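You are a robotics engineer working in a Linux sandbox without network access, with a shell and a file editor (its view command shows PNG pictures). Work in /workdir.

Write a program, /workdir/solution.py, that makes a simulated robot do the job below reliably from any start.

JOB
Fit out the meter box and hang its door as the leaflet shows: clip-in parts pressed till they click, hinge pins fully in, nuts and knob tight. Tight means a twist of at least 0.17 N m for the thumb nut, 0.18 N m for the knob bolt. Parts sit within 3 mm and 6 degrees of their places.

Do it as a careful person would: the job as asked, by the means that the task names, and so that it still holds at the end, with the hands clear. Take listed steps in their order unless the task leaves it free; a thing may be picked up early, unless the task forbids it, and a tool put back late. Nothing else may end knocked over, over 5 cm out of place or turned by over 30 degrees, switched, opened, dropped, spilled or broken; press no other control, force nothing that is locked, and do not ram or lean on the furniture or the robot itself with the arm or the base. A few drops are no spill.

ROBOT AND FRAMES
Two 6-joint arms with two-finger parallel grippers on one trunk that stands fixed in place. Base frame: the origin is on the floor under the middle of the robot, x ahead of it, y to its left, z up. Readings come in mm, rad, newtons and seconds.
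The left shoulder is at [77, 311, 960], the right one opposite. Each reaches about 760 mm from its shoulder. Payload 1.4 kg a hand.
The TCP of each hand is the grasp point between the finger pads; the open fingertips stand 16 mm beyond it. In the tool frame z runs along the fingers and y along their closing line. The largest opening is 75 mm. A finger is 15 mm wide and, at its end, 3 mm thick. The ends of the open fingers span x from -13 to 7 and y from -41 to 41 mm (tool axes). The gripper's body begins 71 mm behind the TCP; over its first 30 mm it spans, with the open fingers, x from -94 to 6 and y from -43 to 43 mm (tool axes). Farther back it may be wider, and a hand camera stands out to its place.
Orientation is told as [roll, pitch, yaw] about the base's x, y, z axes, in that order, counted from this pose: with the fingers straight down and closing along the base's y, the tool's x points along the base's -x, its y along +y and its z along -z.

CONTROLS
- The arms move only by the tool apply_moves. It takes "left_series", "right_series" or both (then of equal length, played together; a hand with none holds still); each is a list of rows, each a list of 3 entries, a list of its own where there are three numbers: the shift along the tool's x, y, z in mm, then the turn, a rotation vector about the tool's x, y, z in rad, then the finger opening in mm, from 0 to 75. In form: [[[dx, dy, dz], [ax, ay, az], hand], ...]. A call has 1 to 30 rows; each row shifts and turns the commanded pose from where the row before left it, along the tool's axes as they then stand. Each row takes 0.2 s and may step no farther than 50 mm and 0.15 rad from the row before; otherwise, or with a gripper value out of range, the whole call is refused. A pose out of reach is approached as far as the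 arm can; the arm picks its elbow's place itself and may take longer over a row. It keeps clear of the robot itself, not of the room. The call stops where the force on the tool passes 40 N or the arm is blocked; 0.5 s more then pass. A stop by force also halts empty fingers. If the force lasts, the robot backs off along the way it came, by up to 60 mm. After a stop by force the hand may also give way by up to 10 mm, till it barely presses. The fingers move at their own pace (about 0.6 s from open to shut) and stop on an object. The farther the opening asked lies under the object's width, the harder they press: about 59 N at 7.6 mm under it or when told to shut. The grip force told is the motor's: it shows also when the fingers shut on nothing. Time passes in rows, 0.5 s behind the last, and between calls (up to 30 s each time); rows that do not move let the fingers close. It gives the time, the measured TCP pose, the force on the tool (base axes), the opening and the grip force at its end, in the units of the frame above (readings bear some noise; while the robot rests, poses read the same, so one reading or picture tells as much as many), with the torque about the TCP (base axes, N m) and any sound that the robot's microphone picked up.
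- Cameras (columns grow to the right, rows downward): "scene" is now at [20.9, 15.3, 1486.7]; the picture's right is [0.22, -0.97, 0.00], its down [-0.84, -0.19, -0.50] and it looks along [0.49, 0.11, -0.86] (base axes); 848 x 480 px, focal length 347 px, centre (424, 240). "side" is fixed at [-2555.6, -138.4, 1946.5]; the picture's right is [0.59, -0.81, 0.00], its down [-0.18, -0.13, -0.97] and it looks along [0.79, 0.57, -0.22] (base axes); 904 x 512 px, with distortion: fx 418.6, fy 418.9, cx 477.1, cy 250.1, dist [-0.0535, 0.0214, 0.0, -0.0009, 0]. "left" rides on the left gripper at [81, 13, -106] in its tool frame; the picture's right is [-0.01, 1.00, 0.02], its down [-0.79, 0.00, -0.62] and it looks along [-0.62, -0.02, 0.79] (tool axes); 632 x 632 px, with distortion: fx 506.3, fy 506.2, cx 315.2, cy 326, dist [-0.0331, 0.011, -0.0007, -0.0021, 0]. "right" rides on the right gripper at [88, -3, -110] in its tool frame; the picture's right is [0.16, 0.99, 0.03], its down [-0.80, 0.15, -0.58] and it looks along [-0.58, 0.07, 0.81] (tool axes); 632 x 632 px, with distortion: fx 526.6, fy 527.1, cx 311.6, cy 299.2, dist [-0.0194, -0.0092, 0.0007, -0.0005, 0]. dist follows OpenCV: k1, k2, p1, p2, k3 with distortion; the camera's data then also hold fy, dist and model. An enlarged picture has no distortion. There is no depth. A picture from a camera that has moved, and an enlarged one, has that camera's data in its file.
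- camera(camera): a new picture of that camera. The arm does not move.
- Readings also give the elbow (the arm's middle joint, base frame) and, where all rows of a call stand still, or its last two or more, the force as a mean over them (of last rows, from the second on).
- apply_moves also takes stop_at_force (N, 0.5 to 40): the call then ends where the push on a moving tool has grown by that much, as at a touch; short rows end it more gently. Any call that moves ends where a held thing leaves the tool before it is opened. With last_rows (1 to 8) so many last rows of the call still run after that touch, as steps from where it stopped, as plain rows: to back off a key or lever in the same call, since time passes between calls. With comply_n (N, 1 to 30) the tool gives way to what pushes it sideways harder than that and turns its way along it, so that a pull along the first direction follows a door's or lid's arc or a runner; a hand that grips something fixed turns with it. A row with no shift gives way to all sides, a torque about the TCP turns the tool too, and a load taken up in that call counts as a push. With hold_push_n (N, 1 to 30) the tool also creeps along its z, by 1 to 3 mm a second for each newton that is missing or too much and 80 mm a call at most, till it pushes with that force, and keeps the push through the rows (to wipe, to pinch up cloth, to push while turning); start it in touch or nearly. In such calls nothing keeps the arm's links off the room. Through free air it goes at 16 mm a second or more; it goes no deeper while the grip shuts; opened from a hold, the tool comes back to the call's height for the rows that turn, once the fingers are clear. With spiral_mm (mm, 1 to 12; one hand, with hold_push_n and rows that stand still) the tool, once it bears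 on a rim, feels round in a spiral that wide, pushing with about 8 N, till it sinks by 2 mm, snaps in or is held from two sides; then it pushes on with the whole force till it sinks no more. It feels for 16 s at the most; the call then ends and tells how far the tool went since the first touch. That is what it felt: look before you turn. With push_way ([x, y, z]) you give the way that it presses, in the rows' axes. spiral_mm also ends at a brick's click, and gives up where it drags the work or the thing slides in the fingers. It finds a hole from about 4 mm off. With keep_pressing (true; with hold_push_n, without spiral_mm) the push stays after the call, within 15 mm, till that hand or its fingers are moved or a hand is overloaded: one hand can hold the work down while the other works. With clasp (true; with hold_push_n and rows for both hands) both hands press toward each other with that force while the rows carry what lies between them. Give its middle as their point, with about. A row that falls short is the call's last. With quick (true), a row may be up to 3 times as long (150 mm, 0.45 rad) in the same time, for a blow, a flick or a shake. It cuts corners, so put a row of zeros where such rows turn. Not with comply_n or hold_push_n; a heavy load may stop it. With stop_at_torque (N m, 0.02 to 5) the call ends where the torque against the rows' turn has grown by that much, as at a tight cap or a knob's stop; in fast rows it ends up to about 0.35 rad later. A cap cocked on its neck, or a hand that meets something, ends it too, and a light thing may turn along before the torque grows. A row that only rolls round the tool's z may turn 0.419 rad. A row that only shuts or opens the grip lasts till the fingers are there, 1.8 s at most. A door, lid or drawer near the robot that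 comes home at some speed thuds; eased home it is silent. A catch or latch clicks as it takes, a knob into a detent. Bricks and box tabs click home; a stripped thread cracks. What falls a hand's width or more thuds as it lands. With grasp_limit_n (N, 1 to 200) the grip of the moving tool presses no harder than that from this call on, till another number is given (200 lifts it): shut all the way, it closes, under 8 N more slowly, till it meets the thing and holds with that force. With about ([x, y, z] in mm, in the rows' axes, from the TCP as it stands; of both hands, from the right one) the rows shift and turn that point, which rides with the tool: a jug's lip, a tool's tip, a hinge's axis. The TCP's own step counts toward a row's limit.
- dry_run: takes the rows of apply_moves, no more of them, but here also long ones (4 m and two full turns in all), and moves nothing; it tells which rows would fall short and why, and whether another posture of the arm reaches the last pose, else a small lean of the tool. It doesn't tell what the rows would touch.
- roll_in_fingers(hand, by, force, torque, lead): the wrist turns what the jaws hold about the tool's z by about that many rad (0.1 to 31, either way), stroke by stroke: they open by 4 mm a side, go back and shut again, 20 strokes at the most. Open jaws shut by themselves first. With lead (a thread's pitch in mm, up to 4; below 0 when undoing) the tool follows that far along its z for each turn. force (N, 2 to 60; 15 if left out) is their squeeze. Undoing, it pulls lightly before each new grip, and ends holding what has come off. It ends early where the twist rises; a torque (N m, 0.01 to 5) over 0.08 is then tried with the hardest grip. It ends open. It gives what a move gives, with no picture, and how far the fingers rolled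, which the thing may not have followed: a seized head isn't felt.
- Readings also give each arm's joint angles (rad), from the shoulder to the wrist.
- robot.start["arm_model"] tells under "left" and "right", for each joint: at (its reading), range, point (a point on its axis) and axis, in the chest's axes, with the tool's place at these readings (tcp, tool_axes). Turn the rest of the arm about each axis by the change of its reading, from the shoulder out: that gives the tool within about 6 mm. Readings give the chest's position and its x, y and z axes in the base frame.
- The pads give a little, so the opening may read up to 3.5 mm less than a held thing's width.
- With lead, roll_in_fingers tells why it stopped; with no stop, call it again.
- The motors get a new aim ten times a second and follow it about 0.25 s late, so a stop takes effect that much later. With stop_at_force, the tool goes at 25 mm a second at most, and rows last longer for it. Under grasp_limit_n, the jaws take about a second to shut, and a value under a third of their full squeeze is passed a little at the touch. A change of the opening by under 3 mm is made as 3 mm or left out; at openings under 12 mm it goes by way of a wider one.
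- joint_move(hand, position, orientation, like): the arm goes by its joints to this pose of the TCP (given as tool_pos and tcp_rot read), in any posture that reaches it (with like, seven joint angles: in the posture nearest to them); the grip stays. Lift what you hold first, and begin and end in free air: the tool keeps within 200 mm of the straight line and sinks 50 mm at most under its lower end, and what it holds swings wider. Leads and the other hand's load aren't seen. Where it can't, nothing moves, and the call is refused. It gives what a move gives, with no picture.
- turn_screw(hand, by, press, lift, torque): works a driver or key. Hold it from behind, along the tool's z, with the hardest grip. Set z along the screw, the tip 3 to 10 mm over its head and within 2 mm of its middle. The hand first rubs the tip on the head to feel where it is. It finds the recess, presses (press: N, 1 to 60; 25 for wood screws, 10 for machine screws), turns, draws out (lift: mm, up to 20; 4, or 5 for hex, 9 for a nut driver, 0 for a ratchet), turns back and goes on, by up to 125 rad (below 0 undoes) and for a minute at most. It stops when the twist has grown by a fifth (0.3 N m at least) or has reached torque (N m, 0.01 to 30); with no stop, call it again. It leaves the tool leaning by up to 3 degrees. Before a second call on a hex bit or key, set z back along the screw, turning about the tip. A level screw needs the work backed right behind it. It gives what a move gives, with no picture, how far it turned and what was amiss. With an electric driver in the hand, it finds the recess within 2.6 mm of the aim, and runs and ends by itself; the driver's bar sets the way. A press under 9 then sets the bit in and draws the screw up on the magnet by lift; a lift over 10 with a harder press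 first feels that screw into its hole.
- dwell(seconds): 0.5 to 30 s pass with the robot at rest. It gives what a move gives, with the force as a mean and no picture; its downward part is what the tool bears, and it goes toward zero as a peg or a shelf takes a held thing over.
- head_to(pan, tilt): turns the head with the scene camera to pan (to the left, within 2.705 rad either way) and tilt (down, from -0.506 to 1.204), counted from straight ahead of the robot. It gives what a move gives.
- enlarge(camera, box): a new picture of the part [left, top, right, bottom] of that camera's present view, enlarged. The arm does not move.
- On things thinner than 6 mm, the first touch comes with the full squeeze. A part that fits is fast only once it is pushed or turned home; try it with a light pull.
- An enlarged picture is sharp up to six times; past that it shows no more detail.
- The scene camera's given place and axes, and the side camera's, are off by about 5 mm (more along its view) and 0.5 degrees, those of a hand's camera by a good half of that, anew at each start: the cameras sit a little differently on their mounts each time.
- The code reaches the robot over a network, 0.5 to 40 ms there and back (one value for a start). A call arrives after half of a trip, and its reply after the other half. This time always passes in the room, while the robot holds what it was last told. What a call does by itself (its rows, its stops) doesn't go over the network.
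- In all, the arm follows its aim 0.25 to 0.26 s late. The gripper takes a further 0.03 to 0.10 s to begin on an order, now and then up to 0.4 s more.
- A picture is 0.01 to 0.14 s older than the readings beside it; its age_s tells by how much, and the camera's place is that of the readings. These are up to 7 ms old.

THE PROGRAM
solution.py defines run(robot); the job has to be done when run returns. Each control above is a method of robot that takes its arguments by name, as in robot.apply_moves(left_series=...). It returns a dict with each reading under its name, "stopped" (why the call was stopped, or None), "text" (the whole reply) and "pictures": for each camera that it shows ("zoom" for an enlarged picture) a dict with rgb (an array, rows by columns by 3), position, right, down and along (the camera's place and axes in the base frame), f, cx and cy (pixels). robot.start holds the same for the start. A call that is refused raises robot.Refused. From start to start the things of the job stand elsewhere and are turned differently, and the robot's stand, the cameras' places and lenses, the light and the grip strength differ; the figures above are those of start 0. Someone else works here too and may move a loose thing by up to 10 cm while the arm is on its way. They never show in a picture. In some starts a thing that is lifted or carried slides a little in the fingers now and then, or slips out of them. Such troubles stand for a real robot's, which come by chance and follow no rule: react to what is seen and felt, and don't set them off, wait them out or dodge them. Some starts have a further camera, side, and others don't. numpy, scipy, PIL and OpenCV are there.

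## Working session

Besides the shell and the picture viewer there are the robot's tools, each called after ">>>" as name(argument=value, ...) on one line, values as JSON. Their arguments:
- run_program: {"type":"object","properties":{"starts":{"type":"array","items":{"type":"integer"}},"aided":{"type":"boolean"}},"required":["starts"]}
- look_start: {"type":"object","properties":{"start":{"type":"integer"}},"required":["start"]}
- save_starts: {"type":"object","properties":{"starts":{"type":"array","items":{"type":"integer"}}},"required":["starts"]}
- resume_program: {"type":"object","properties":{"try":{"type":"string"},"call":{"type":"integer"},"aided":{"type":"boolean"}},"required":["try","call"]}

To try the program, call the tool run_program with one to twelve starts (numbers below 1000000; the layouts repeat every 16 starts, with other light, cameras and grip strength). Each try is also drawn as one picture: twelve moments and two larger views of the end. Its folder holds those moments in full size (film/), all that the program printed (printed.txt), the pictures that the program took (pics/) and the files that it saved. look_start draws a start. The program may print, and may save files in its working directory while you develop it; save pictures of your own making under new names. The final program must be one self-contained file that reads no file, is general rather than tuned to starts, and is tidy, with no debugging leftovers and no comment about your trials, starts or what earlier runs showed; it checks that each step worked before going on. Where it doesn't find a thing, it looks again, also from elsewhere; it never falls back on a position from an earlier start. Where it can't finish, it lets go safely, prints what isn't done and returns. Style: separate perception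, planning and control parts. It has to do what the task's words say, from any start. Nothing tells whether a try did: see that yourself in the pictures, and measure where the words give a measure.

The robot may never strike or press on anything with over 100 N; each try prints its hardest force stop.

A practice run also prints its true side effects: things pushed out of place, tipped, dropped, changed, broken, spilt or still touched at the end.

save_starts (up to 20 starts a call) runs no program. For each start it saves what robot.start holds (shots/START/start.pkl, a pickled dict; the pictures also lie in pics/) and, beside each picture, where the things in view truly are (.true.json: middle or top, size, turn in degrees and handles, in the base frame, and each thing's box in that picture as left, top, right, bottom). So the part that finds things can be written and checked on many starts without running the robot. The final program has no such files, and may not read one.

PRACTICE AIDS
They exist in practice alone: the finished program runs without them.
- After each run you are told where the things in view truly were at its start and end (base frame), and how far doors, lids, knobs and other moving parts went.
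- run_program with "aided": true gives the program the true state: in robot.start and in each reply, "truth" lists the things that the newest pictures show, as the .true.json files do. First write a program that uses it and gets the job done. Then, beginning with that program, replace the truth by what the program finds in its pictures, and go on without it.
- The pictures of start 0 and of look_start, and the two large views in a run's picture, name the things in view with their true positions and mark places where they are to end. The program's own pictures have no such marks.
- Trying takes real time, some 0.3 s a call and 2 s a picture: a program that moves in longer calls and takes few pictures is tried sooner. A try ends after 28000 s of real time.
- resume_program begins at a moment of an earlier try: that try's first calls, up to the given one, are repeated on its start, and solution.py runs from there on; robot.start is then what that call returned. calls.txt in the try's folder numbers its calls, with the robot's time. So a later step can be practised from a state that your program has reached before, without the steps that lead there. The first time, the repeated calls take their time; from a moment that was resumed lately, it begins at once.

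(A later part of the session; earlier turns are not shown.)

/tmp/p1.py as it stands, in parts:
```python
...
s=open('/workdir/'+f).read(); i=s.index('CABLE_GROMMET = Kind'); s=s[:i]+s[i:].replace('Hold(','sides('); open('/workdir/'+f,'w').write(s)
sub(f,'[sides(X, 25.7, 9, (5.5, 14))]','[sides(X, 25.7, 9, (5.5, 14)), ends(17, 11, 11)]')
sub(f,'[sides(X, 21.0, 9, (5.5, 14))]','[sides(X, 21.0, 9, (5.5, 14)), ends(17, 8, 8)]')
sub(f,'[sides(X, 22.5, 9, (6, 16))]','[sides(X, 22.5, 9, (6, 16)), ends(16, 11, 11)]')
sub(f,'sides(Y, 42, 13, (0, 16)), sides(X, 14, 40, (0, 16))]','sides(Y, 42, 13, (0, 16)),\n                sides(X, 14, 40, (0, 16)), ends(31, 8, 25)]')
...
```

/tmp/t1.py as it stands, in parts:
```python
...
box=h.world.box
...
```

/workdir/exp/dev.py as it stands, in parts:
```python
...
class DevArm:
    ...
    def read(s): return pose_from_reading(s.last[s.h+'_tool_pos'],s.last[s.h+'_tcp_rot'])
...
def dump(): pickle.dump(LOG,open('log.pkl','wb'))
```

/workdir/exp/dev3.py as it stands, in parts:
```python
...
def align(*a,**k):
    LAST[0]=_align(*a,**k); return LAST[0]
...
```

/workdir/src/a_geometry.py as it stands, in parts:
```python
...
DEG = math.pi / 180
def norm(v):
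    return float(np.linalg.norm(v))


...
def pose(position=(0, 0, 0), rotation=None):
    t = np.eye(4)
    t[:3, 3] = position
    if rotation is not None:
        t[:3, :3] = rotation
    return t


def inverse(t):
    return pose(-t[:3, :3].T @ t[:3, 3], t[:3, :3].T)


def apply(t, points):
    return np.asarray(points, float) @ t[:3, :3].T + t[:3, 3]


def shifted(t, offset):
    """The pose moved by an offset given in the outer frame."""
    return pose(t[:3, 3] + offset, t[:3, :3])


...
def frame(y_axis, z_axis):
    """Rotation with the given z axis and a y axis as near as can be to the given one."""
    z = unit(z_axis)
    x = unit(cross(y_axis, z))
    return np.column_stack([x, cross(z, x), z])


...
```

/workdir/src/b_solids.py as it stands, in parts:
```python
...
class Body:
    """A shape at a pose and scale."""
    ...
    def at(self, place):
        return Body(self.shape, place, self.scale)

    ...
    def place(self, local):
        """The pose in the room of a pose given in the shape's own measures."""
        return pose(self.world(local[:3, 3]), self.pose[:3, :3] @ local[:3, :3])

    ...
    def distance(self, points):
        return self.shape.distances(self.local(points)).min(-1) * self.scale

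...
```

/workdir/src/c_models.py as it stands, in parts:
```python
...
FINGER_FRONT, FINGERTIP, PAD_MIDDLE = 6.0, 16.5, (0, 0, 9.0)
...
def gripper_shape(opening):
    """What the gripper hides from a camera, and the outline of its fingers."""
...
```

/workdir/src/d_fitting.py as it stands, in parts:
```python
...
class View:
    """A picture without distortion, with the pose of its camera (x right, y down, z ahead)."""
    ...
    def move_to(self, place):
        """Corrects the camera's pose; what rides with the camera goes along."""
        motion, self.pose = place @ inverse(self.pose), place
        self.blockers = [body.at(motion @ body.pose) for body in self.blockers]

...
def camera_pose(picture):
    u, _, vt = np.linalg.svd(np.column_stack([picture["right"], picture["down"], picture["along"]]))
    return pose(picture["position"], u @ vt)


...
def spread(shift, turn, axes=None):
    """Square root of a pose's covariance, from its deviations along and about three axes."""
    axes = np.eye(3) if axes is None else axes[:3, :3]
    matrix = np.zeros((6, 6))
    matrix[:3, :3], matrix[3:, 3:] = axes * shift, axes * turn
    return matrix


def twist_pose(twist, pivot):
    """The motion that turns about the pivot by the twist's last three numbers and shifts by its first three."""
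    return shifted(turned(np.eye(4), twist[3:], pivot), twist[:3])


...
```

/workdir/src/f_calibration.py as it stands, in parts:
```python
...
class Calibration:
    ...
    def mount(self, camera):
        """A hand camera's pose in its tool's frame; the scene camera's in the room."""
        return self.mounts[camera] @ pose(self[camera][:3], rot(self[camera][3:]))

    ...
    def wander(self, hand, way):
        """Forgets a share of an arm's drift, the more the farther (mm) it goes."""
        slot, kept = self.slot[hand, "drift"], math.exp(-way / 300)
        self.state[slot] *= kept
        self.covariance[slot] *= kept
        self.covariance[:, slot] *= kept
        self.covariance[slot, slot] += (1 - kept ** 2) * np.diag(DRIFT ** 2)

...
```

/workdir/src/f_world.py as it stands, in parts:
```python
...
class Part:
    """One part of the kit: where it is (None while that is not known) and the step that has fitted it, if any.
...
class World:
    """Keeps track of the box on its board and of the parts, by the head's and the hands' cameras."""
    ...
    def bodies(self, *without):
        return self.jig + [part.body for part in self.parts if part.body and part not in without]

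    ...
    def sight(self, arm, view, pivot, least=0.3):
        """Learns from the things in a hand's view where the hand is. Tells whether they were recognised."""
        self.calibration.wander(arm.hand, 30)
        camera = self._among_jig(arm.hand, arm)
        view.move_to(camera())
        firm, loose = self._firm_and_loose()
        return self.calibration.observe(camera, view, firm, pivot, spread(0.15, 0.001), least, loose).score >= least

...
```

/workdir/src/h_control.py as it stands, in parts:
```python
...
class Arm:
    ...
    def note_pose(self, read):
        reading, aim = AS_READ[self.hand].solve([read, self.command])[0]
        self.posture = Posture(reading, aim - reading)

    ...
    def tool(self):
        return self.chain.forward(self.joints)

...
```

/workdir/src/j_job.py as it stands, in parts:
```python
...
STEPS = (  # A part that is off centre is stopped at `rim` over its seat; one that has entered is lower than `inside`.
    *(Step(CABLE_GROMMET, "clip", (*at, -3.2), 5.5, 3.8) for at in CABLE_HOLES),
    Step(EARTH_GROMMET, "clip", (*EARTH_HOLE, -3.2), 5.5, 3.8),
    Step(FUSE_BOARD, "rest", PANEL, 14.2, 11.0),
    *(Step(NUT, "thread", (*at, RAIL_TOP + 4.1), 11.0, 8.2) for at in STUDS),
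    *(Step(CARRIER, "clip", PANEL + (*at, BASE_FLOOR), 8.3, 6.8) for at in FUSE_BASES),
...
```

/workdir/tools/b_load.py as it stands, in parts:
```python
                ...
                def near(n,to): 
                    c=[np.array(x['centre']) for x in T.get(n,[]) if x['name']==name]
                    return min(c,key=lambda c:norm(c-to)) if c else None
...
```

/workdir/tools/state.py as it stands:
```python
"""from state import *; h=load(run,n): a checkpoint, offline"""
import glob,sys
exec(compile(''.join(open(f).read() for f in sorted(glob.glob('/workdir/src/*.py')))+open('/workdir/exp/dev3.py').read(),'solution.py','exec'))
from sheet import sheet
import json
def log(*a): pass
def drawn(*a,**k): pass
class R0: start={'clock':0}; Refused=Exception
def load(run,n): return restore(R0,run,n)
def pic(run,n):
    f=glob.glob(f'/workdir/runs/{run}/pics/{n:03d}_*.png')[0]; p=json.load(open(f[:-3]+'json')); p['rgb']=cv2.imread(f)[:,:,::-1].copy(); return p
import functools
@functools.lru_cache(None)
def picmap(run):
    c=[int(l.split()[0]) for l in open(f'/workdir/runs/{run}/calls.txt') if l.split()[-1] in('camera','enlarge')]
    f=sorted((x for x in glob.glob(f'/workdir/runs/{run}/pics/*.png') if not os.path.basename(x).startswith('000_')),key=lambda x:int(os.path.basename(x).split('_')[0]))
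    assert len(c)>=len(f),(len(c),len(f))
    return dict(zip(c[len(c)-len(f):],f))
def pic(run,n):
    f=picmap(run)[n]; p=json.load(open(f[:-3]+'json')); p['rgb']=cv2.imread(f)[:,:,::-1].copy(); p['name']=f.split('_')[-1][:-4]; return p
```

```bash
cd /workdir/tools && export OMP_NUM_THREADS=1 && nproc && cat > b_load2.py <<'E'
from state import *
from multiprocessing import Pool
S=pickle.load(open('/workdir/data/loads.pkl','rb'))
def prep(s):
    h=load(s['run'],s['cp']); w=h.world; st=STEPS[s['k']]; place=w.box.place(pose(st.seat,st.turn)); tools=[]; mounts=[]
    for p in w.parts:
        if p.kind is st.kind and not p.fitted: p.body=None
    for i,n in enumerate(s['ns']+[s['pick']]):
        p=pic(s['run'],n); arm=h.arms[p['name']]; arm.command=camera_pose(p)@inverse(h.calibration.mounts[arm.hand]); arm.note_pose(arm.command); arm.width=s['ws'][0]
        h.calibration.wander(arm.hand,300 if i==0 or n==s['pick'] else 100)
        v=View(p,arm.tool@h.calibration.mount(arm.hand)); v.blockers=[Body(gripper_shape(round(arm.width)),arm.tool)]
        if n!=s['pick']:
            t,r=s['offs'][i]; R=w.box.pose[:3,:3]; held=twist_pose(np.append(R@t,R@r*DEG),place[:3,3])@place
            v.blockers.append(Body(st.kind.shape,held,w.box.scale))
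        w.sight(arm,v,place[:3,3] if n!=s['pick'] else arm.tool[:3,3]); tools.append(arm.tool)
        if i==0: s['load']=inverse(arm.tool)@held
        mounts.append(h.calibration.mount(arm.hand))
    s['tools']=tools[-1:]+tools[:-1]; s['mounts']=mounts[-1:]+mounts[:-1]; s['hand']=arm.hand
    return s
with Pool(4) as P: S=P.map(prep,S)
pickle.dump(S,open('/workdir/data/loads2.pkl','wb'))
E
time python3 b_load2.py; cat ../src/b_solids.py; sed -n '120,240p' ../src/c_models.py
```

```text
1

# ======================================================================================
# Solid models: things are unions of convex pieces, with flat marks drawn on them.
# ======================================================================================

class Piece:
    """A convex solid between two polygons of equal corner count, counter-clockwise from above."""

    def __init__(self, foot, top, colour, smooth=False, bevel=0.0, weight=1.0):
        self.corners = np.vstack([foot, top]).astype(float)
        self.colour, self.smooth, self.bevel, self.weight = colour, smooth, bevel, weight
        n = self.sides = len(foot)
        self.faces = [[i, (i + 1) % n, n + (i + 1) % n, n + i] for i in range(n)]
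        self.faces += [list(range(n - 1, -1, -1)), list(range(n, 2 * n))]
        areas = [cross(self.corners[f], np.roll(self.corners[f], -1, 0)).sum(0) for f in self.faces]
        centres = np.array([self.corners[f].mean(0) for f in self.faces])
        normals = unit(areas)
        normals *= np.sign(np.sum(normals * (centres - self.corners.mean(0)), 1))[:, None]
        self.planes = np.column_stack([normals, -np.sum(normals * centres, 1)])

    def edges(self):
        """Each edge as its two corners, its two faces and whether it shows only in outline."""
        n = self.sides
        for i in range(n):
            j = (i + 1) % n
            yield i, j, i, n, False
            yield n + i, n + j, i, n + 1, False
            yield j, n + j, i, j, self.smooth

    def moved(self, t):
        corners = apply(t, self.corners)
        return Piece(corners[:self.sides], corners[self.sides:], self.colour, self.smooth, self.bevel, self.weight)


class Mark:
    """A label or a hole's mouth: a flat polygon, seen from the side on which it runs counter-clockwise."""

    def __init__(self, corners, colour, weight=1.0):
        self.corners, self.colour, self.weight = np.asarray(corners, float), colour, weight
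        self.normal = unit(cross(self.corners, np.roll(self.corners, -1, 0)).sum(0))

    def moved(self, t):
        return Mark(apply(t, self.corners), self.colour, self.weight)


def span(extent):
    return (-extent / 2, extent / 2) if np.isscalar(extent) else tuple(sorted(extent))


def rectangle(x, y, z):
    (x0, x1), (y0, y1) = span(x), span(y)
    return np.array([[x0, y0, z], [x1, y0, z], [x1, y1, z], [x0, y1, z]], float)


def circle(radius, z, at=(0, 0), sides=20):
    angle = (np.arange(sides) + 0.5) * 2 * math.pi / sides
    return np.column_stack([at[0] + radius * np.cos(angle), at[1] + radius * np.sin(angle), np.full(sides, z)])


def block(x, y, z, colour, **looks):
    """A cuboid; x and y are either a range or a width about zero."""
    return Piece(rectangle(x, y, z[0]), rectangle(x, y, z[1]), colour, **looks)


def drum(radius, z, colour, at=(0, 0), sides=20, smooth=True, **looks):
    """An upright cylinder or prism; with two radii, a cone's stump."""
    lower, upper = (radius, radius) if np.isscalar(radius) else radius
    return Piece(circle(lower, z[0], at, sides), circle(upper, z[1], at, sides), colour, smooth, **looks)


def fence(at, size, wall, z, colour, **looks):
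    """Four walls round an opening of the given size."""
    (x0, x1), (y0, y1) = np.add(span(size[0]), at[0]), np.add(span(size[1]), at[1])
    return [block((x0 - wall, x1 + wall), (y0 - wall, y0), z, colour, **looks),
            block((x0 - wall, x1 + wall), (y1, y1 + wall), z, colour, **looks),
            block((x0 - wall, x0), (y0, y1), z, colour, **looks),
            block((x1, x1 + wall), (y0, y1), z, colour, **looks)]


class Shape:
    """Pieces and marks, with points sampled along those of their edges that can be seen."""

    def __init__(self, items, spacing=2.0):
        self.pieces = [item for item in items if isinstance(item, Piece)]
        self.marks = [item for item in items if isinstance(item, Mark)]
        self.planes = np.vstack([p.planes for p in self.pieces])
        self.first_plane = np.cumsum([0] + [len(p.planes) for p in self.pieces])[:-1]
        self.corners = np.vstack([item.corners for item in self.pieces + self.marks])
        self.low, self.high = self.corners.min(0), self.corners.max(0)
        self.middle = (self.low + self.high) / 2
        self.centroid = np.average([p.corners.mean(0) for p in self.pieces], 0,
                                   [np.ptp(p.corners, axis=0).prod() for p in self.pieces])
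        self.radius = float(np.linalg.norm(self.corners - self.middle, axis=1).max())
        if spacing:
            self._sample_edges(spacing)

    def distances(self, points):
        """Signed distance (a lower bound) from each point to each piece."""
        heights = points @ self.planes[:, :3].T + self.planes[:, 3]
        return np.maximum.reduceat(heights, self.first_plane, axis=-1)

    def blocks(self, points, eye):
        """Which of the points the shape hides from the eye."""
        hidden = np.zeros(len(points), bool)
        offset = self.middle - points
        ahead = np.maximum(np.sum(offset * unit(eye - points), 1), 0)
        near = np.flatnonzero(np.sum(offset ** 2, 1) - ahead ** 2 < self.radius ** 2 + 1)
        if len(near):
            start = (self.planes[:, :3] @ points[near].T + (self.planes[:, 3:] + 0.02)).astype(np.float32)
            climb = (self.planes[:, :3] @ eye + self.planes[:, 3]).astype(np.float32)[:, None] - start
            meet = -start / np.where(np.abs(climb) < 1e-6, np.float32(1e-6), climb)
            enter, leave = meet * (climb < 0), np.where(climb < 0, np.float32(1), meet)
            for piece, first in zip(self.pieces, self.first_plane):
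                own = slice(first, first + len(piece.planes))
                hidden[near] |= np.maximum(enter[own].max(0), 0) < np.minimum(leave[own].min(0), 1)
        return hidden

    def _sample_edges(self, spacing):
        rows, first = [], 0
        for item in self.pieces + self.marks:
            n = len(item.corners)
            if isinstance(item, Mark):
                edges = [(i, (i + 1) % n, item.normal, item.normal, False, 0.0) for i in range(n)]
            else:
                edges = [(a, b, item.planes[f, :3], item.planes[g, :3], smooth, item.bevel)
                         for a, b, f, g, smooth in item.edges()]
            for a, b, normal_a, normal_b, smooth, bevel in edges:
                length = norm(item.corners[a] - item.corners[b])
                count = max(1, round(length / spacing))
                weight = item.weight * min(1.0, 2 * length / spacing)
                rows += [(first + a, first + b, (k + 0.5) / count, *normal_a, *normal_b, smooth, bevel, weight)
                         for k in range(count) if weight and bevel < length * min(k + 0.5, count - k - 0.5) / count]
            first += n
        rows = np.array(rows, float)
        ends, share = rows[:, :2].astype(int), rows[:, 2:3]
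        points = self.corners[ends[:, 0]] * (1 - share) + self.corners[ends[:, 1]] * share
        keep, creases = self._real_edges(points, rows[:, 3:6], rows[:, 6:9])
        self.ends, self.share, self.points = ends[keep], share[keep], points[keep]
        self.tangents = unit(self.corners[self.ends[:, 1]] - self.corners[self.ends[:, 0]])
        self.normal_a, self.normal_b = rows[keep, 3:6], rows[keep, 6:9]
        self.smooth, self.bevel, self.weight = rows[keep, 9] > 0, rows[keep, 10], rows[keep, 11]
        self.crease = creases[keep]

    def _real_edges(self, points, normal_a, normal_b):
        """Drops edges that are buried, or that only join flush faces of one colour; flags inside corners."""
        cosine = np.sum(normal_a * normal_b, 1, keepdims=True)
        along_a, along_b = unit(cosine * normal_a - normal_b), unit(cosine * normal_b - normal_a)
        colours = np.array([p.colour for p in self.pieces] + [""])

        def colour_at(offset):
            distances = self.distances(points + offset)
            return colours[np.where(distances.min(1) < 0, distances.argmin(1), -1)]

        own = colour_at(-0.03 * (normal_a + normal_b))
        on_a, on_b = colour_at(0.1 * along_a + 0.01 * normal_a), colour_at(0.1 * along_b + 0.01 * normal_b)
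        covered = (on_a != "")[:, None]
        beyond, outward = np.where(covered, -along_b, -along_a), np.where(covered, normal_b, normal_a)
        under, over = colour_at(0.1 * beyond - 0.01 * outward), colour_at(0.1 * beyond + 0.01 * outward)
        joint = (on_a != "") != (on_b != "")
        mark = cosine[:, 0] > 0.9999
        keep = mark | ~((on_a != "") & (on_b != "") | joint & (under == own) & (over == ""))
        return keep, joint & (over != "") & ~mark


class Body:
    """A shape at a pose and scale."""

    def __init__(self, shape, place, scale=1.0):
        self.shape, self.pose, self.scale = shape, place, scale

    def at(self, place):
        return Body(self.shape, place, self.scale)

    def world(self, points):
        return apply(self.pose, np.asarray(points, float) * self.scale)

    def place(self, local):
        """The pose in the room of a pose given in the shape's own measures."""
        return pose(self.world(local[:3, 3]), self.pose[:3, :3] @ local[:3, :3])

    def local(self, points):
        return (np.asarray(points, float) - self.pose[:3, 3]) @ self.pose[:3, :3] / self.scale

    @property
    def middle(self):
        return self.world(self.shape.middle)

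    @property
    def radius(self):
        return self.shape.radius * self.scale

    @property
    def corners(self):
        return self.world(self.shape.corners)

    def distance(self, points):
        return self.shape.distances(self.local(points)).min(-1) * self.scale

    def hides(self, points, eye):
        return self.shape.blocks(self.local(points), self.local(eye))

    def visible_edges(self, eye, limit=math.inf):
        """Indices, positions and weights of the edge samples that show from the eye."""
        s = self.shape
        eye = self.local(eye)
        rays = unit(eye - s.points)
        face_a, face_b = np.sum(rays * s.normal_a, 1), np.sum(rays * s.normal_b, 1)
        outline = ((face_a > 0) != (face_b > 0)) & ~s.crease
        index = np.flatnonzero(np.where(s.smooth, outline, np.maximum(face_a, face_b) > 0.03))
        index = index[thin_out(len(index), limit)]
        index = index[~s.blocks(s.points[index], eye)]
        both = s.normal_a[index] + s.normal_b[index]
        across = unit(cross(rays[index], s.tangents[index]))
        across *= np.sign(np.sum(across * both, 1))[:, None]
        bulge = np.where(outline[index, None], across, unit(both)) - both
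        points = s.points[index] + (s.bevel * ~s.crease)[index, None] * bulge
        soft = (s.bevel[index] > 0) & ~outline[index]
        return index, self.world(points), s.weight[index] * np.where(soft | s.crease[index], 0.4, 1.0)



def paint(canvas, points, value):
    """Fills the convex outline of some points, given in pixels."""
    outline = cv2.convexHull(np.rint(np.clip(points, -1e4, 1e4) * 8).astype(np.int32))
    cv2.fillConvexPoly(canvas, outline, value, cv2.LINE_4, 3)


def layers(bodies, marks=False):
    """The bodies' pieces with their corners in the room, the lowest first."""
    items = [(item, body.world(item.corners)) for body in bodies
             for item in body.shape.pieces + (body.shape.marks if marks else [])]
    return sorted(items, key=lambda pair: round(pair[1][:, 2].max() + 0.5 * isinstance(pair[0], Mark), 2))


class Relief:
    """The height of whatever is uppermost, on a millimetre grid over the bench; `void` is the gap in front of it."""

    CORNER, SIZE = np.array([100, -800]), (900, 1700)

    def __init__(self, bench, void, bodies):
        self.bench = bench
        heights = np.zeros(self.SIZE, np.int16)
        paint(heights, (void[:, :2] - self.CORNER)[:, ::-1], -1000)
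        for _, corners in layers(bodies):
            paint(heights, (corners[:, :2] - self.CORNER)[:, ::-1], round(10 * (corners[:, 2].max() - bench)))
        self._grown = {0: heights}

    def grown(self, margin):
        """The heights with everything widened (or narrowed) by a whole number of millimetres."""
        if margin not in self._grown:
            nearest = max(m for m in self._grown if 0 <= m <= max(margin, 0))
            change, steps = cv2.dilate if margin > 0 else cv2.erode, abs(margin - nearest)
            square = round(0.41 * abs(margin)) - round(0.41 * nearest)
            cross = cv2.getStructuringElement(cv2.MORPH_CROSS, (3, 3))
            self._grown[margin] = change(change(self._grown[nearest], None, iterations=square), cross,
                                         iterations=steps - square)
        return self._grown[margin]

    def cells(self, points):
        row = np.clip(points[..., 0] + (0.5 - self.CORNER[0]), 0, self.SIZE[0] - 1).astype(np.int32)
        column = np.clip(points[..., 1] + (0.5 - self.CORNER[1]), 0, self.SIZE[1] - 1).astype(np.int32)
        return row * self.SIZE[1] + column

    def height(self, points, margin=0):
        return self.bench + self.grown(margin).ravel()[self.cells(np.asarray(points))] / 10
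    return [drum(15.0, (20.0, 32.0), "grey", sides=8, smooth=False, bevel=0.5), drum(8.0, (14.0, 20.0), "grey"),
            drum(2.8, (3.0, 14.0), "steel", sides=12), drum((1.2, 2.8), (0, 3.0), "steel", sides=12)]


BOX, BOARD, RACK_SHAPE = Shape(box_items(), 3.0), Shape(board_items(), 8.0), Shape(rack_items())
UP, DOWN, ON_X, ON_Y = [np.eye(3)], [rot(X * math.pi)], [rot(Y * math.pi / 2)], [rot(X * math.pi / 2)]


def bench_relief(home, bodies):
    """The relief of some bodies on the bench; `home` is the box as it first stood there."""
    void = home.world(rectangle(3000, (BENCH_FRONT - 800, BENCH_FRONT - 45), BENCH_TOP))
    return Relief(void[0, 2], void, bodies)


class Kind:
    """A sort of part.

    `colour` tells it from the bench, `rests` are the ways it can lie, `folds` counts the turns about z that
    leave it alike, `holds` are the pairs of faces to take it by, `weight` is in newtons, and `leans` are the
    angles by which it may tilt at a step in the ground.
    """

    def __init__(self, name, items, colour, rests, folds, holds, weight=0.2, leans=(0.3, 0.6, 0.9)):
        self.name, self.colour, self.rests, self.holds = name, colour, rests, holds
        self.weight, self.leans = weight, leans
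        self.round, self.large = folds >= 8, Shape(items, 0).radius > 100
        self.shape = Shape(items, 3.0 if self.large else 1.5)
        self.least_score = 0.3 if self.large else {"steel": 0.2, "grey": 0.23}.get(colour, 0.3)
        self.stands = rests[:2] if len(rests) > 1 and abs(rests[1][2, 2]) < 0.1 else rests[:1]
        self.alike = np.array([pose(rotation=rot(Z * 2 * math.pi * k / folds)) for k in range(folds)])


Hold = collections.namedtuple("Hold", "across up width length height middle")


def sides(across, width, length, z, at=(0, 0)):
    """A hold by two upright faces."""
    return Hold(across, Z, width, length, z[1] - z[0], np.array([*at, np.mean(z)]))


def ends(width, length, breadth):
    """A hold by top and bottom, for a part that lies on its side."""
    return Hold(Z, Y, width, length, breadth, width / 2 * Z)


CABLE_GROMMET = Kind("cable grommet", grommet_items(13.0, "black"), "black", UP + ON_X + DOWN, 24,
                     [sides(X, 25.7, 9, (5.5, 14)), ends(17, 11, 11)])
EARTH_GROMMET = Kind("earth grommet", grommet_items(10.6, "green"), "green", UP + ON_X + DOWN, 24,
                     [sides(X, 21.0, 9, (5.5, 14)), ends(17, 8, 8)])
FUSE_BOARD = Kind("fuse board", fuse_board_items(), "brown", UP, 1,
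                  [sides(Y, 52.2, 24, (4.1, 19), FUSE_BASES[0]), sides(X, 4.85, 36, (11, 19), (21.1, 23)),
                   sides(X, 36.85, 36, (11, 19), (37.1, 23))], 2.0, (0.12, 0.35))
NUT = Kind("thumb nut", nut_items(), "brass", UP + ON_X + DOWN, 12, [sides(X, 22.5, 9, (6, 16)), ends(16, 11, 11)])
CARRIER = Kind("fuse carrier", carrier_items(), "white", UP + ON_X + DOWN + ON_Y, 2,
               [sides(X, 11, 27, (18, 30)), sides(Y, 30, 9, (18, 30)), sides(Y, 42, 13, (0, 16)),
                sides(X, 14, 40, (0, 16)), ends(31, 8, 25)])
LINK = Kind("neutral link", link_items(), "brass", UP + ON_Y + DOWN, 2,
            [sides(Y, 11.2, 39, (8.2, 19)), sides(X, 39.8, 11, (8.2, 19)), ends(19.1, 39, 11)], 0.4)
SWITCH = Kind("main switch", switch_items(), "white", UP + ON_X + ON_Y, 2,
              [sides(X, 17.9, 28, (15, 33)), sides(Y, 54, 17, (8, 23.9)), sides(Y, 28, 17, (23.9, 33))], 0.5)
METER = Kind("electric meter", meter_items(), "black", UP + ON_X + [ON_X[0].T], 1,
             [sides(X, 51.5, 44, (12, 33), (0, 7)), sides(Y, 60.9, 44, (19, 33), (0, 15.5))], 1.5)
COVER = Kind("terminal cover", [block(48.6, 28.6, (0, 15.9), "yellow", bevel=0.6)], "yellow", UP + ON_Y, 2,
             [sides(X, 48.6, 28, (2, 15.9)), sides(Y, 28.6, 48, (2, 15.9))])
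DOOR = Kind("case door", door_items(), "steel", UP, 1,
            [sides(Y, 10, 50, (33, 41.5), (0, -12)), sides(X, 68, 10, (20, 41), (0, -12))], 4.5, (0.12, 0.3))
PIN = Kind("hinge pin", pin_items(), "steel", ON_X, 24, [sides(X, 10.9, 7, (43.5, 61))])
KNOB = Kind("knob bolt", knob_items(), "grey", DOWN + ON_X + UP + [rot(Y * 62 * DEG)], 8,
            [sides(X, 29.0, 11, (20, 32))], leans=(-0.15, 0.4, 0.8))
WINDOW = Kind("sight window", window_items(), "black", UP + DOWN, 2,
              [sides(X, 56, 45, (4, 12.7)), sides(Y, 46, 55, (4, 12.7))])


# ======================================================================================
# The gripper, in the tool's frame.
# ======================================================================================

FINGER_FRONT, FINGERTIP, PAD_MIDDLE = 6.0, 16.5, (0, 0, 9.0)
FINGER_SECTIONS = (  # z, x of the back edge, then the inner and outer face's distance from the opening
    (15.0, -6.2, -0.2, 2.55), (-11.5, -29.8, 0.7, 7.3), (-37.0, -54.3, 2.75, 17.9),
    (-51.0, -94.0, 4.0, 23.0), (-65.0, -94.0, 4.0, 24.0))


def finger_rings(opening, side):
    return [rectangle((back, FINGER_FRONT), (side * (opening / 2 + inner), side * (opening / 2 + outer)), z)
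            for z, back, inner, outer in FINGER_SECTIONS]


@functools.lru_cache(maxsize=64)
def gripper_shape(opening):
    """What the gripper hides from a camera, and the outline of its fingers."""
    items = [block((-88, 7), 120, (-85, -64), "dark", weight=0), drum(29, (-200, -85), "dark", (-44, 0), 8, weight=0)]
    for side in (-1, 1):
        rings = finger_rings(opening, side)
        items += [Piece(rings[k + 1], rings[k], "dark", weight=float(k < 2)) for k in range(4)]
    shape = Shape(items, 1.5)
    shape.smooth[:] = True
    return shape


@functools.lru_cache(maxsize=256)
def gripper_balls(opening, camera=(90, 0, -118)):
    """Balls (x, y, z, radius) that cover the gripper and its camera, for checking clearances."""
    balls = []
    for side in (-1, 1):
        rings = finger_rings(opening, side)
        rings[0][:, 2] = FINGERTIP
        for k, (step, radius) in enumerate(((3.5, 0.0), (6.5, 1.0), (12.0, 3.0), (16.0, 4.0))):
            for share in np.arange(0, 1, step / (rings[k][0, 2] - rings[k + 1][0, 2])):
                ring = rings[k] + share * (rings[k + 1] - rings[k])
                for a, b in zip(ring, np.roll(ring, -1, 0)):
                    count = math.ceil(norm(b - a) / (2 * step))
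                    balls += [(*(a + (b - a) * i / count), radius) for i in range(count)]
    balls += [(x, y, -75, 13) for x in (-80, -60, -40, -20, -2) for y in (-33, -11, 11, 33)]
    balls += [(-44, 0, z, 33) for z in (-100, -125, -150, -175)] + [(-78, 0, -95, 22), (*camera, 17)]
    balls += [(*(np.array([-15, 0, camera[2]]) * (1 - t) + np.array(camera) * t), 8) for t in np.arange(0.1, 1, 0.1)]
    return np.array(balls, float)
real	1m28.542s
user	2m41.155s
sys	0m10.770s
```

```bash
cd /workdir/tools && export OMP_NUM_THREADS=1 && cat > b_load3.py <<'E'
"""benchmark of in-hand estimates: variants in /tmp/var.py"""
from state import *
from multiprocessing import Pool
S=pickle.load(open('/workdir/data/loads2.pkl','rb'))
S=[s for s in S if any(k in s['name'] for k in sys.argv[1].split(',')) and (s['run'][-2:],s['pick'])!=('29',932) and any(t is not None for t in s['tru'])]
exec(open('/tmp/var.py').read())
def one(s):
    h=load(s['run'],s['cp']); w=h.world; st=STEPS[s['k']]; place=w.box.place(pose(st.seat,st.turn)); R=w.box.pose[:3,:3]
    for p in w.parts:
        if p.kind is st.kind and not p.fitted: p.body=None
    seat=Body(st.kind.shape,place,w.box.scale); views=[]
    for n,T,M,wd in zip([s['pick']]+s['ns'],s['tools'],s['mounts'],s['ws']):
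        v=View(pic(s['run'],n),T@M); v.blockers=[Body(gripper_shape(round(wd)),T)]; v.tensor; views.append(v)
    res={}
    for name,f in VAR.items():
        arm=type('A',(),{})(); arm.part=Part(st.kind); arm.load=seat.at(s['load']); arm.pinched=apply(inverse(s['load']),PAD_MIDDLE); arm.looks=[]; E=[]
        for i,(v,T) in enumerate(zip(views,s['tools'])):
            arm.tool=T; arm.held=arm.load.at(T@arm.load.pose); ok=f(w,arm,v,2.0 if i==0 else 1.0)
            if i>=2 and s['tru'][i-1] is not None: E.append([*((arm.load.at(T@arm.load.pose).middle-seat.middle)@R-s['tru'][i-1]),not ok])
        res[name]=np.reshape(E,(-1,4))
    return res
with Pool(4) as P: RES=P.map(one,S,1)
for kind in dict.fromkeys(s['name'] for s in S):
    print(kind)
    for name in VAR:
        E=[(s,r[name]) for s,r in zip(S,RES) if s['name']==kind and len(r[name])]; a=np.vstack([e for _,e in E])
        print(f'  {name:10s} n{len(a)} rms',np.sqrt((a[:,:3]**2).mean(0)).round(2),'mean',a[:,:3].mean(0).round(1),'lost',int(a[:,3].sum()),' '.join(f"{s['run'][-2:]}@{s['pick']}:{np.linalg.norm(e[:,:3],axis=1).max():.1f}" for s,e in E if np.linalg.norm(e[:,:3],axis=1).max()>2.8))
E
cat > /tmp/var.py <<'E'
def mk(later=1.0,turn0=0.04,margin=0.12,joint=0,free=2):
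    def f(self, arm, view, doubt):
        tool, held, least = arm.tool, arm.held, arm.part.kind.least_score
        view = copy.copy(view); view.blockers = view.blockers[:1]+[b for b in self.bodies() if b.distance(held.middle)<150]
        view.move_to(inverse(tool)@view.pose); load=arm.load
        def fit_within(shift,views,t0=0.04):
            across = spread([shift, min(0.6,shift), 0.15 * shift ** 2], 0, frame(Y, load.middle - view.eye))
            turn = spread(0, [min(0.012,t0/2), np.clip(shift / load.radius, t0, 0.12), min(0.012,t0/2)])
            return align(views, [load], across + turn, np.array(PAD_MIDDLE), (), 200)
        far=fit_within(4.0,[view])
        if len(arm.looks)<free: near=fit_within(doubt,[view])
        else: near=fit_within(later,[view],turn0)
        fit = near if near.score > max(least, far.score - margin) else far
        if fit is far: arm.looks=[]
        arm.looks.append(view)
        ok=fit.score>least
        if joint and len(arm.looks)>1: fit=fit_within(1.0,arm.looks[:joint][:len(arm.looks)-1]+[view])
        if ok and near.samples > 40:
            place = fit.motion @ load.pose
            aside = apply(place, arm.pinched)[1]
            arm.load = held.at(shifted(place, (np.clip(aside, -1, 1) - aside) * Y))
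        return ok or near.samples <= 40
    return f
VAR={'old':World.sight_load,'tight':mk(.3,.015),'tight.2':mk(.3,.015,.2),'vt.2':mk(.12,.008,.2),'joint2':mk(joint=2),'joint2.2':mk(joint=2,margin=.2)}
E
time python3 b_load3.py carrier,switch,pin,nut
```

```text
multiprocessing.pool.RemoteTraceback: 
"""
Traceback (most recent call last):
  File "/workdir/tools/b_load3.py", line 18, in one
    arm.tool=T; arm.held=arm.load.at(T@arm.load.pose); ok=f(w,arm,v,2.0 if i==0 else 1.0)
                                                          ~^^^^^^^^^^^^^^^^^^^^^^^^^^^^^^
  File "solution.py", line 2729, in g
  File "solution.py", line 2739, in _load
AttributeError: 'A' object has no attribute 'width'
"""

The above exception was the direct cause of the following exception:

Traceback (most recent call last):
  File "/workdir/tools/b_load3.py", line 22, in <module>
    with Pool(4) as P: RES=P.map(one,S,1)
                           ~~~~~^^^^^^^^^
AttributeError: 'A' object has no attribute 'width'

real	0m17.536s
user	0m29.145s
sys	0m3.259s
```

```bash
cd /workdir/tools && export OMP_NUM_THREADS=1 && sed -i 's/arm.looks=\[\]; E=\[\]/arm.looks=[]; arm.width=0; E=[]/' b_load3.py && time python3 b_load3.py carrier,switch,pin,nut
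```

```text
thumb nut
  old        n60 rms [0.94 2.34 2.34] mean [ 0.3  1.6 -1.5] lost 0 24@490:9.2 26@588:6.4 25@326:3.0
  tight      n60 rms [0.94 2.37 2.37] mean [ 0.3  1.6 -1.6] lost 0 24@490:9.2 26@588:6.4 25@326:3.0
  tight.2    n60 rms [1.22 2.67 2.54] mean [ 0.2  1.8 -1.8] lost 0 19@593:7.3 24@490:9.2 26@588:6.4 25@326:3.0 29@540:6.9
  vt.2       n60 rms [1.21 2.67 2.53] mean [ 0.2  1.8 -1.7] lost 0 19@593:7.3 24@490:9.2 26@588:6.4 25@326:3.0 29@540:6.9
  joint2     n60 rms [0.95 2.32 2.35] mean [ 0.3  1.6 -1.5] lost 0 24@490:9.2 26@588:6.2 25@326:3.0
  joint2.2   n60 rms [1.21 2.63 2.52] mean [ 0.2  1.8 -1.7] lost 0 19@593:7.3 24@490:9.2 26@588:6.2 25@326:3.0 29@540:6.9
fuse carrier
  old        n115 rms [ 2.51  2.8  13.68] mean [ 0.6  0.  -8.6] lost 2 19@962:32.6 19@987:27.0 19@1033:3.4 20@706:13.0 20@747:28.4 20@772:6.8 22@933:4.9 22@1029:6.3 22@1059:3.6 22@1101:27.1 23@748:29.2 23@793:32.6 23@819:6.3 21@746:4.3 21@791:3.4 24@764:5.2 24@809:6.5 26@812:4.4 26@835:3.7 26@882:24.8 25@807:3.8 25@897:3.6 25@956:7.1 28@703:6.8 28@728:27.8 28@776:6.6 29@741:12.6 29@783:19.8 29@845:10.3 29@1203:10.7
  tight      n115 rms [ 2.63  2.6  13.57] mean [ 0.6  0.  -8.6] lost 2 19@962:31.3 19@987:27.0 19@1033:3.5 20@706:13.4 20@747:28.4 20@772:6.7 22@933:3.8 22@1029:6.3 22@1059:3.7 22@1101:27.1 23@748:29.2 23@793:32.6 23@819:6.5 21@746:4.3 21@767:3.0 21@791:3.5 24@764:5.3 24@809:6.5 26@812:4.4 26@835:3.7 26@882:24.8 25@807:3.8 25@897:3.6 25@956:7.1 28@703:6.8 28@728:27.8 28@776:6.6 29@741:12.6 29@783:19.8 29@845:10.3 29@1203:10.7
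  tight.2    n115 rms [ 2.68  2.75 13.65] mean [ 0.6  0.2 -8.8] lost 2 19@962:31.3 19@987:27.0 19@1033:3.5 20@706:13.4 20@747:28.4 20@772:6.7 22@933:3.8 22@1029:6.3 22@1059:3.7 22@1101:27.1 23@748:29.2 23@793:32.6 23@819:6.5 21@746:7.2 21@767:5.7 21@791:3.5 24@740:5.7 24@764:5.3 24@809:6.5 26@812:4.4 26@835:3.7 26@882:24.8 25@807:7.3 25@897:7.1 25@956:7.1 28@703:6.8 28@728:27.8 28@776:6.6 29@741:12.6 29@783:19.8 29@845:10.3 29@1203:10.7
  vt.2       n115 rms [ 2.69  2.75 13.64] mean [ 0.6  0.2 -8.8] lost 2 19@962:31.3 19@987:27.0 19@1033:3.4 20@706:13.3 20@747:28.4 20@772:6.7 22@933:3.9 22@1029:6.3 22@1059:3.7 22@1101:27.1 23@748:29.2 23@793:32.6 23@819:6.5 21@746:7.2 21@767:5.7 21@791:3.6 24@740:5.7 24@764:5.4 24@809:6.5 26@812:4.3 26@835:3.6 26@882:24.8 25@807:7.3 25@897:7.1 25@956:7.1 28@703:6.8 28@728:27.8 28@776:6.7 29@741:12.6 29@783:19.8 29@845:10.3 29@1203:10.7
  joint2     n115 rms [ 2.49  2.56 13.91] mean [ 0.6  0.1 -9.2] lost 5 19@962:30.4 19@987:27.0 19@1033:3.4 20@706:12.1 20@747:28.4 20@772:6.7 22@933:4.3 22@1029:6.1 22@1059:3.6 22@1101:27.1 23@748:29.1 23@793:32.6 23@819:6.4 21@746:4.3 21@767:3.2 21@791:3.7 24@764:5.2 24@809:6.5 26@812:4.4 26@835:3.5 26@882:25.1 25@807:3.7 25@897:3.6 25@956:7.1 28@703:6.9 28@728:27.8 28@776:6.6 29@741:10.5 29@783:19.8 29@845:11.8 29@1203:11.1
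  joint2.2   n115 rms [ 2.54  2.71 13.98] mean [ 0.6  0.2 -9.5] lost 5 19@962:30.4 19@987:27.0 19@1033:3.4 20@706:12.1 20@747:28.4 20@772:6.7 22@933:4.3 22@1029:6.1 22@1059:3.6 22@1101:27.1 23@748:29.1 23@793:32.6 23@819:6.4 21@746:7.1 21@767:5.7 21@791:3.7 24@740:5.6 24@764:5.2 24@809:6.5 26@812:4.4 26@835:3.5 26@882:25.1 25@807:7.2 25@897:7.0 25@956:7.1 28@703:6.9 28@728:27.8 28@776:6.6 29@741:10.5 29@783:19.8 29@845:11.8 29@1203:11.1
main switch
  old        n35 rms [0.75 0.9  1.48] mean [ 0.4  0.  -1.1] lost 0 20@924:4.2 24@914:2.9 28@866:3.2
  tight      n35 rms [0.76 0.9  1.77] mean [ 0.4 -0.2 -1.4] lost 0 20@839:3.2 20@924:4.3 24@914:3.4 28@866:3.2
  tight.2    n35 rms [0.75 0.86 1.85] mean [ 0.4 -0.1 -1.5] lost 0 20@839:3.2 20@924:4.3 24@914:3.4 28@866:3.2
  vt.2       n35 rms [0.74 0.84 1.86] mean [ 0.4 -0.1 -1.5] lost 0 20@839:3.2 20@924:4.3 24@914:3.4 28@866:3.2
  joint2     n35 rms [0.75 0.9  1.64] mean [ 0.4 -0.2 -1.2] lost 0 20@839:3.1 20@924:4.1 24@914:3.3 28@866:3.2
  joint2.2   n35 rms [0.76 0.9  1.78] mean [ 0.5 -0.2 -1.4] lost 0 20@839:3.1 20@924:4.1 24@914:3.3 28@866:3.2
hinge pin
  old        n298 rms [49.63  7.11 13.99] mean [ 2.8 -0.6  5.3] lost 14 19@1274:43.8 19@1297:39.2 20@1030:68.2 20@1116:45.0 20@1201:47.7 20@1244:65.3 22@1284:42.4 22@1345:74.8 22@1428:63.0 23@978:61.6 23@1046:63.9 23@1129:44.6 23@1214:45.4 23@1305:68.8 23@1370:44.9 21@979:46.8 21@1036:65.3 24@1015:38.7 24@1042:41.3 26@1161:42.0 25@1182:39.8 25@1207:60.5 28@991:55.7 28@1033:57.5 29@1411:50.6 29@1448:48.2
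  tight      n298 rms [49.39  6.25 11.84] mean [2.7 0.1 4.2] lost 18 19@1274:39.1 19@1297:37.3 20@1030:63.0 20@1116:43.9 20@1201:47.7 20@1244:65.3 22@1284:40.4 22@1345:64.5 22@1428:63.0 23@978:58.5 23@1046:68.0 23@1129:44.6 23@1214:45.6 23@1305:68.8 23@1370:44.9 21@979:58.3 21@1036:63.3 24@1015:38.7 24@1042:41.1 26@1161:42.0 25@1182:39.8 25@1207:60.5 28@991:55.7 28@1033:57.5 29@1411:50.6 29@1448:48.2
  tight.2    n298 rms [49.3   6.29 11.82] mean [2.9 0.2 4.6] lost 18 19@1274:39.1 19@1297:37.3 20@1030:63.0 20@1116:44.1 20@1201:47.7 20@1244:65.3 22@1284:40.4 22@1345:64.5 22@1428:63.0 23@978:58.5 23@1046:68.0 23@1129:44.6 23@1214:45.7 23@1305:68.8 23@1370:44.9 21@979:58.3 21@1036:63.3 24@1015:38.7 24@1042:41.1 26@1161:42.0 25@1182:39.8 25@1207:60.5 28@991:55.7 28@1033:57.5 29@1411:50.6 29@1448:41.8
  vt.2       n298 rms [49.73  6.29 12.65] mean [3.2 0.  4.6] lost 20 19@1274:39.2 19@1297:37.3 20@1030:66.2 20@1116:43.2 20@1201:47.7 20@1244:65.3 22@1284:40.4 22@1345:63.3 22@1428:63.0 23@978:58.5 23@1046:66.4 23@1129:44.6 23@1214:44.9 23@1305:68.8 23@1370:44.9 21@979:58.3 21@1036:64.1 24@1015:38.7 24@1042:41.1 26@1161:42.0 25@1182:39.8 25@1207:60.5 28@991:55.7 28@1033:57.5 29@1411:50.6 29@1448:49.1
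  joint2     n298 rms [48.61  7.17 12.44] mean [1.8 0.7 3.4] lost 8 19@1274:38.3 19@1297:38.7 20@1030:42.7 20@1116:43.7 20@1201:48.8 20@1244:65.3 22@1284:40.4 22@1345:64.7 22@1428:63.0 23@978:59.0 23@1046:68.4 23@1129:44.6 23@1214:44.8 23@1305:68.8 23@1370:44.9 21@979:48.4 21@1036:69.5 24@1015:38.4 24@1042:41.1 26@1161:42.0 25@1182:39.8 25@1207:60.5 28@991:55.7 28@1033:61.1 29@1411:51.9 29@1448:41.5
  joint2.2   n298 rms [48.25  7.14 12.47] mean [1.4 0.9 3.5] lost 12 19@1274:38.3 19@1297:38.7 20@1030:42.7 20@1116:43.8 20@1201:48.8 20@1244:65.3 22@1284:40.4 22@1345:64.7 22@1428:63.0 23@978:48.6 23@1046:68.4 23@1129:44.6 23@1214:45.2 23@1305:68.8 23@1370:44.9 21@979:48.4 21@1036:69.5 24@1015:38.4 24@1042:41.1 26@1161:42.0 25@1182:39.8 25@1207:60.5 28@991:55.7 28@1033:61.1 29@1411:51.9 29@1448:41.5
real	1m22.305s
user	2m37.895s
sys	0m2.122s
```

```bash
cd /workdir/tools && export OMP_NUM_THREADS=1 && cat > b_load2.py <<'E'
from state import *
from multiprocessing import Pool
S=pickle.load(open('/workdir/data/loads.pkl','rb'))
def prep(s):
    h=load(s['run'],s['cp']); w=h.world; st=STEPS[s['k']]; place=w.box.place(pose(st.seat,st.turn)); tools={}; mounts={}
    mis=[int(m[1]) for m in re.finditer(r'\[(\d+) \d+s\]\s+misfit ',open(f'/workdir/runs/{s["run"]}/log.txt').read())]
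    first=min(i for i,n in enumerate(s['ns']) if n in mis)-1
    for p in w.parts:
        if p.kind is st.kind and not p.fitted: p.body=None
    for j,n in enumerate(s['ns'][first:]+s['ns'][:first][::-1]+[s['pick']]):
        p=pic(s['run'],n); arm=h.arms[p['name']]; arm.command=camera_pose(p)@inverse(h.calibration.mounts[arm.hand]); arm.note_pose(arm.command); arm.width=s['ws'][0]
        h.calibration.wander(arm.hand,300 if j==0 or n==s['pick'] else 100)
        v=View(p,arm.tool@h.calibration.mount(arm.hand)); v.blockers=[Body(gripper_shape(round(arm.width)),arm.tool)]
        if j==0: t,r=s['offs'][first]; R=w.box.pose[:3,:3]; held=twist_pose(np.append(R@t,R@r*DEG),place[:3,3])@place
        else: held=arm.tool@s['load']
        v.blockers.append(Body(st.kind.shape,held,w.box.scale))
        w.sight(arm,v,place[:3,3] if n!=s['pick'] else arm.tool[:3,3]); tools[n]=arm.tool
        if j==0: s['load']=inverse(arm.tool)@held
        mounts[n]=h.calibration.mount(arm.hand)
    N=[s['pick']]+s['ns']; s['tools']=[tools[n] for n in N]; s['mounts']=[mounts[n] for n in N]; s['hand']=arm.hand; s['first']=first
    return s
with Pool(4) as P: S=P.map(prep,S)
pickle.dump(S,open('/workdir/data/loads2.pkl','wb'))
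E
python3 b_load2.py; sed -i "s/if i>=2 and s\['tru'\]/if i>s['first'] and s['tru']/" b_load3.py; python3 b_load3.py carrier,switch,pin,nut | cut -c1-230
```

```text
thumb nut
  old        n60 rms [0.77 1.16 0.57] mean [ 0.3  0.7 -0. ] lost 0 26@434:3.0
  tight      n60 rms [0.77 1.17 0.57] mean [ 0.3  0.7 -0. ] lost 0 26@434:3.1
  tight.2    n60 rms [0.77 1.17 0.57] mean [ 0.3  0.7 -0. ] lost 0 26@434:3.1
  vt.2       n60 rms [0.77 1.17 0.56] mean [ 0.3  0.7 -0. ] lost 0 26@434:3.0
  joint2     n60 rms [0.79 1.16 0.55] mean [ 0.3  0.6 -0.1] lost 0 26@434:3.0
  joint2.2   n60 rms [0.79 1.16 0.55] mean [ 0.3  0.6 -0.1] lost 0 26@434:3.0
fuse carrier
  old        n106 rms [1.01 2.15 1.26] mean [-0.2 -1.2 -0.9] lost 0 20@706:4.0 22@933:3.9 23@748:3.0 23@793:3.2 21@746:3.1 24@764:2.9 29@845:4.8
  tight      n106 rms [0.97 1.85 1.26] mean [-0.1 -1.  -0.9] lost 0 20@706:4.0 22@933:3.6 23@748:3.5 21@746:3.0 21@767:3.4 24@764:2.9 29@845:3.6
  tight.2    n106 rms [0.84 1.64 1.35] mean [-0.1 -0.6 -1.1] lost 0 20@706:4.0 22@933:3.6 23@748:3.5 21@746:3.0 24@764:2.9
  vt.2       n106 rms [0.77 1.7  1.32] mean [-0.  -0.6 -1. ] lost 0 20@706:4.0 22@933:3.7 23@748:3.3 21@746:3.0 21@767:2.8 24@764:2.9
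  joint2     n106 rms [1.   2.04 1.26] mean [-0.2 -1.1 -0.7] lost 0 20@706:4.0 22@933:4.1 23@748:3.3 21@746:3.1 21@767:2.9 24@764:2.9 26@882:2.9 29@783:3.1 29@845:4.1
  joint2.2   n106 rms [0.81 1.78 1.33] mean [-0.  -0.7 -1. ] lost 0 20@706:4.0 22@933:4.1 23@748:3.3 21@746:3.1 21@767:2.9 24@764:2.9 26@882:2.9 29@783:3.1
main switch
  old        n35 rms [0.61 1.83 0.73] mean [ 0.2 -1.6  0. ] lost 0 20@839:3.6
  tight      n35 rms [0.63 2.22 0.82] mean [ 0.2 -1.9 -0.1] lost 0 20@839:3.9
  tight.2    n35 rms [0.63 2.22 0.82] mean [ 0.2 -1.9 -0.1] lost 0 20@839:3.9
  vt.2       n35 rms [0.63 2.2  0.85] mean [ 0.2 -1.9 -0.1] lost 0 20@839:3.9
  joint2     n35 rms [0.63 2.21 0.83] mean [ 0.2 -1.9 -0. ] lost 0 20@839:3.9
  joint2.2   n35 rms [0.63 2.21 0.83] mean [ 0.2 -1.9 -0. ] lost 0 20@839:3.9
hinge pin
  old        n291 rms [2.08 1.1  1.94] mean [-0.7 -0.3  0.4] lost 0 20@1116:4.2 20@1244:5.6 22@1345:7.6 22@1428:4.0 23@978:4.1 23@1046:5.4 23@1129:5.6 23@1214:5.1 23@1305:8.2 23@1370:3.1 21@979:3.8 21@1036:9.5 24@1015:3.0 24@1042:
  tight      n291 rms [2.2  1.2  1.36] mean [-0.6 -0.2  0.5] lost 0 19@1297:2.9 20@1116:4.1 20@1244:4.4 22@1345:5.0 22@1428:4.0 23@978:5.4 23@1046:4.5 23@1129:7.8 23@1214:4.8 23@1305:8.2 23@1370:3.0 21@979:3.7 21@1036:8.8 24@1015:
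  tight.2    n291 rms [2.13 1.19 1.53] mean [-0.6 -0.1  0.7] lost 0 19@1297:2.9 20@1116:4.1 20@1244:3.6 22@1345:6.7 22@1428:4.0 23@978:5.4 23@1046:4.9 23@1129:8.1 23@1214:4.0 23@1305:8.2 23@1370:3.0 21@979:3.7 21@1036:8.8 24@1015:
  vt.2       n291 rms [2.18 1.33 1.54] mean [-0.6 -0.1  0.5] lost 0 19@1297:3.3 20@1116:4.1 20@1244:3.6 22@1345:7.0 22@1428:4.0 23@978:6.8 23@1046:4.6 23@1129:9.2 23@1214:4.0 23@1305:8.2 23@1370:3.0 21@979:3.6 21@1036:8.8 24@1015:
  joint2     n291 rms [2.14 1.18 1.4 ] mean [-0.6 -0.1  0.5] lost 0 19@1297:3.4 20@1116:4.0 20@1244:3.5 22@1345:7.2 22@1428:4.0 23@978:5.4 23@1046:4.6 23@1129:6.9 23@1214:4.1 23@1305:8.2 23@1370:3.0 21@979:3.8 21@1036:8.8 24@1015:
  joint2.2   n291 rms [2.13 1.19 1.51] mean [-0.6 -0.1  0.5] lost 0 19@1297:3.4 20@1116:4.0 20@1244:3.5 22@1345:7.2 22@1428:4.0 23@978:5.4 23@1046:5.7 23@1129:6.9 23@1214:4.1 23@1305:8.2 23@1370:3.0 21@979:3.8 21@1036:8.8 24@1015:
```

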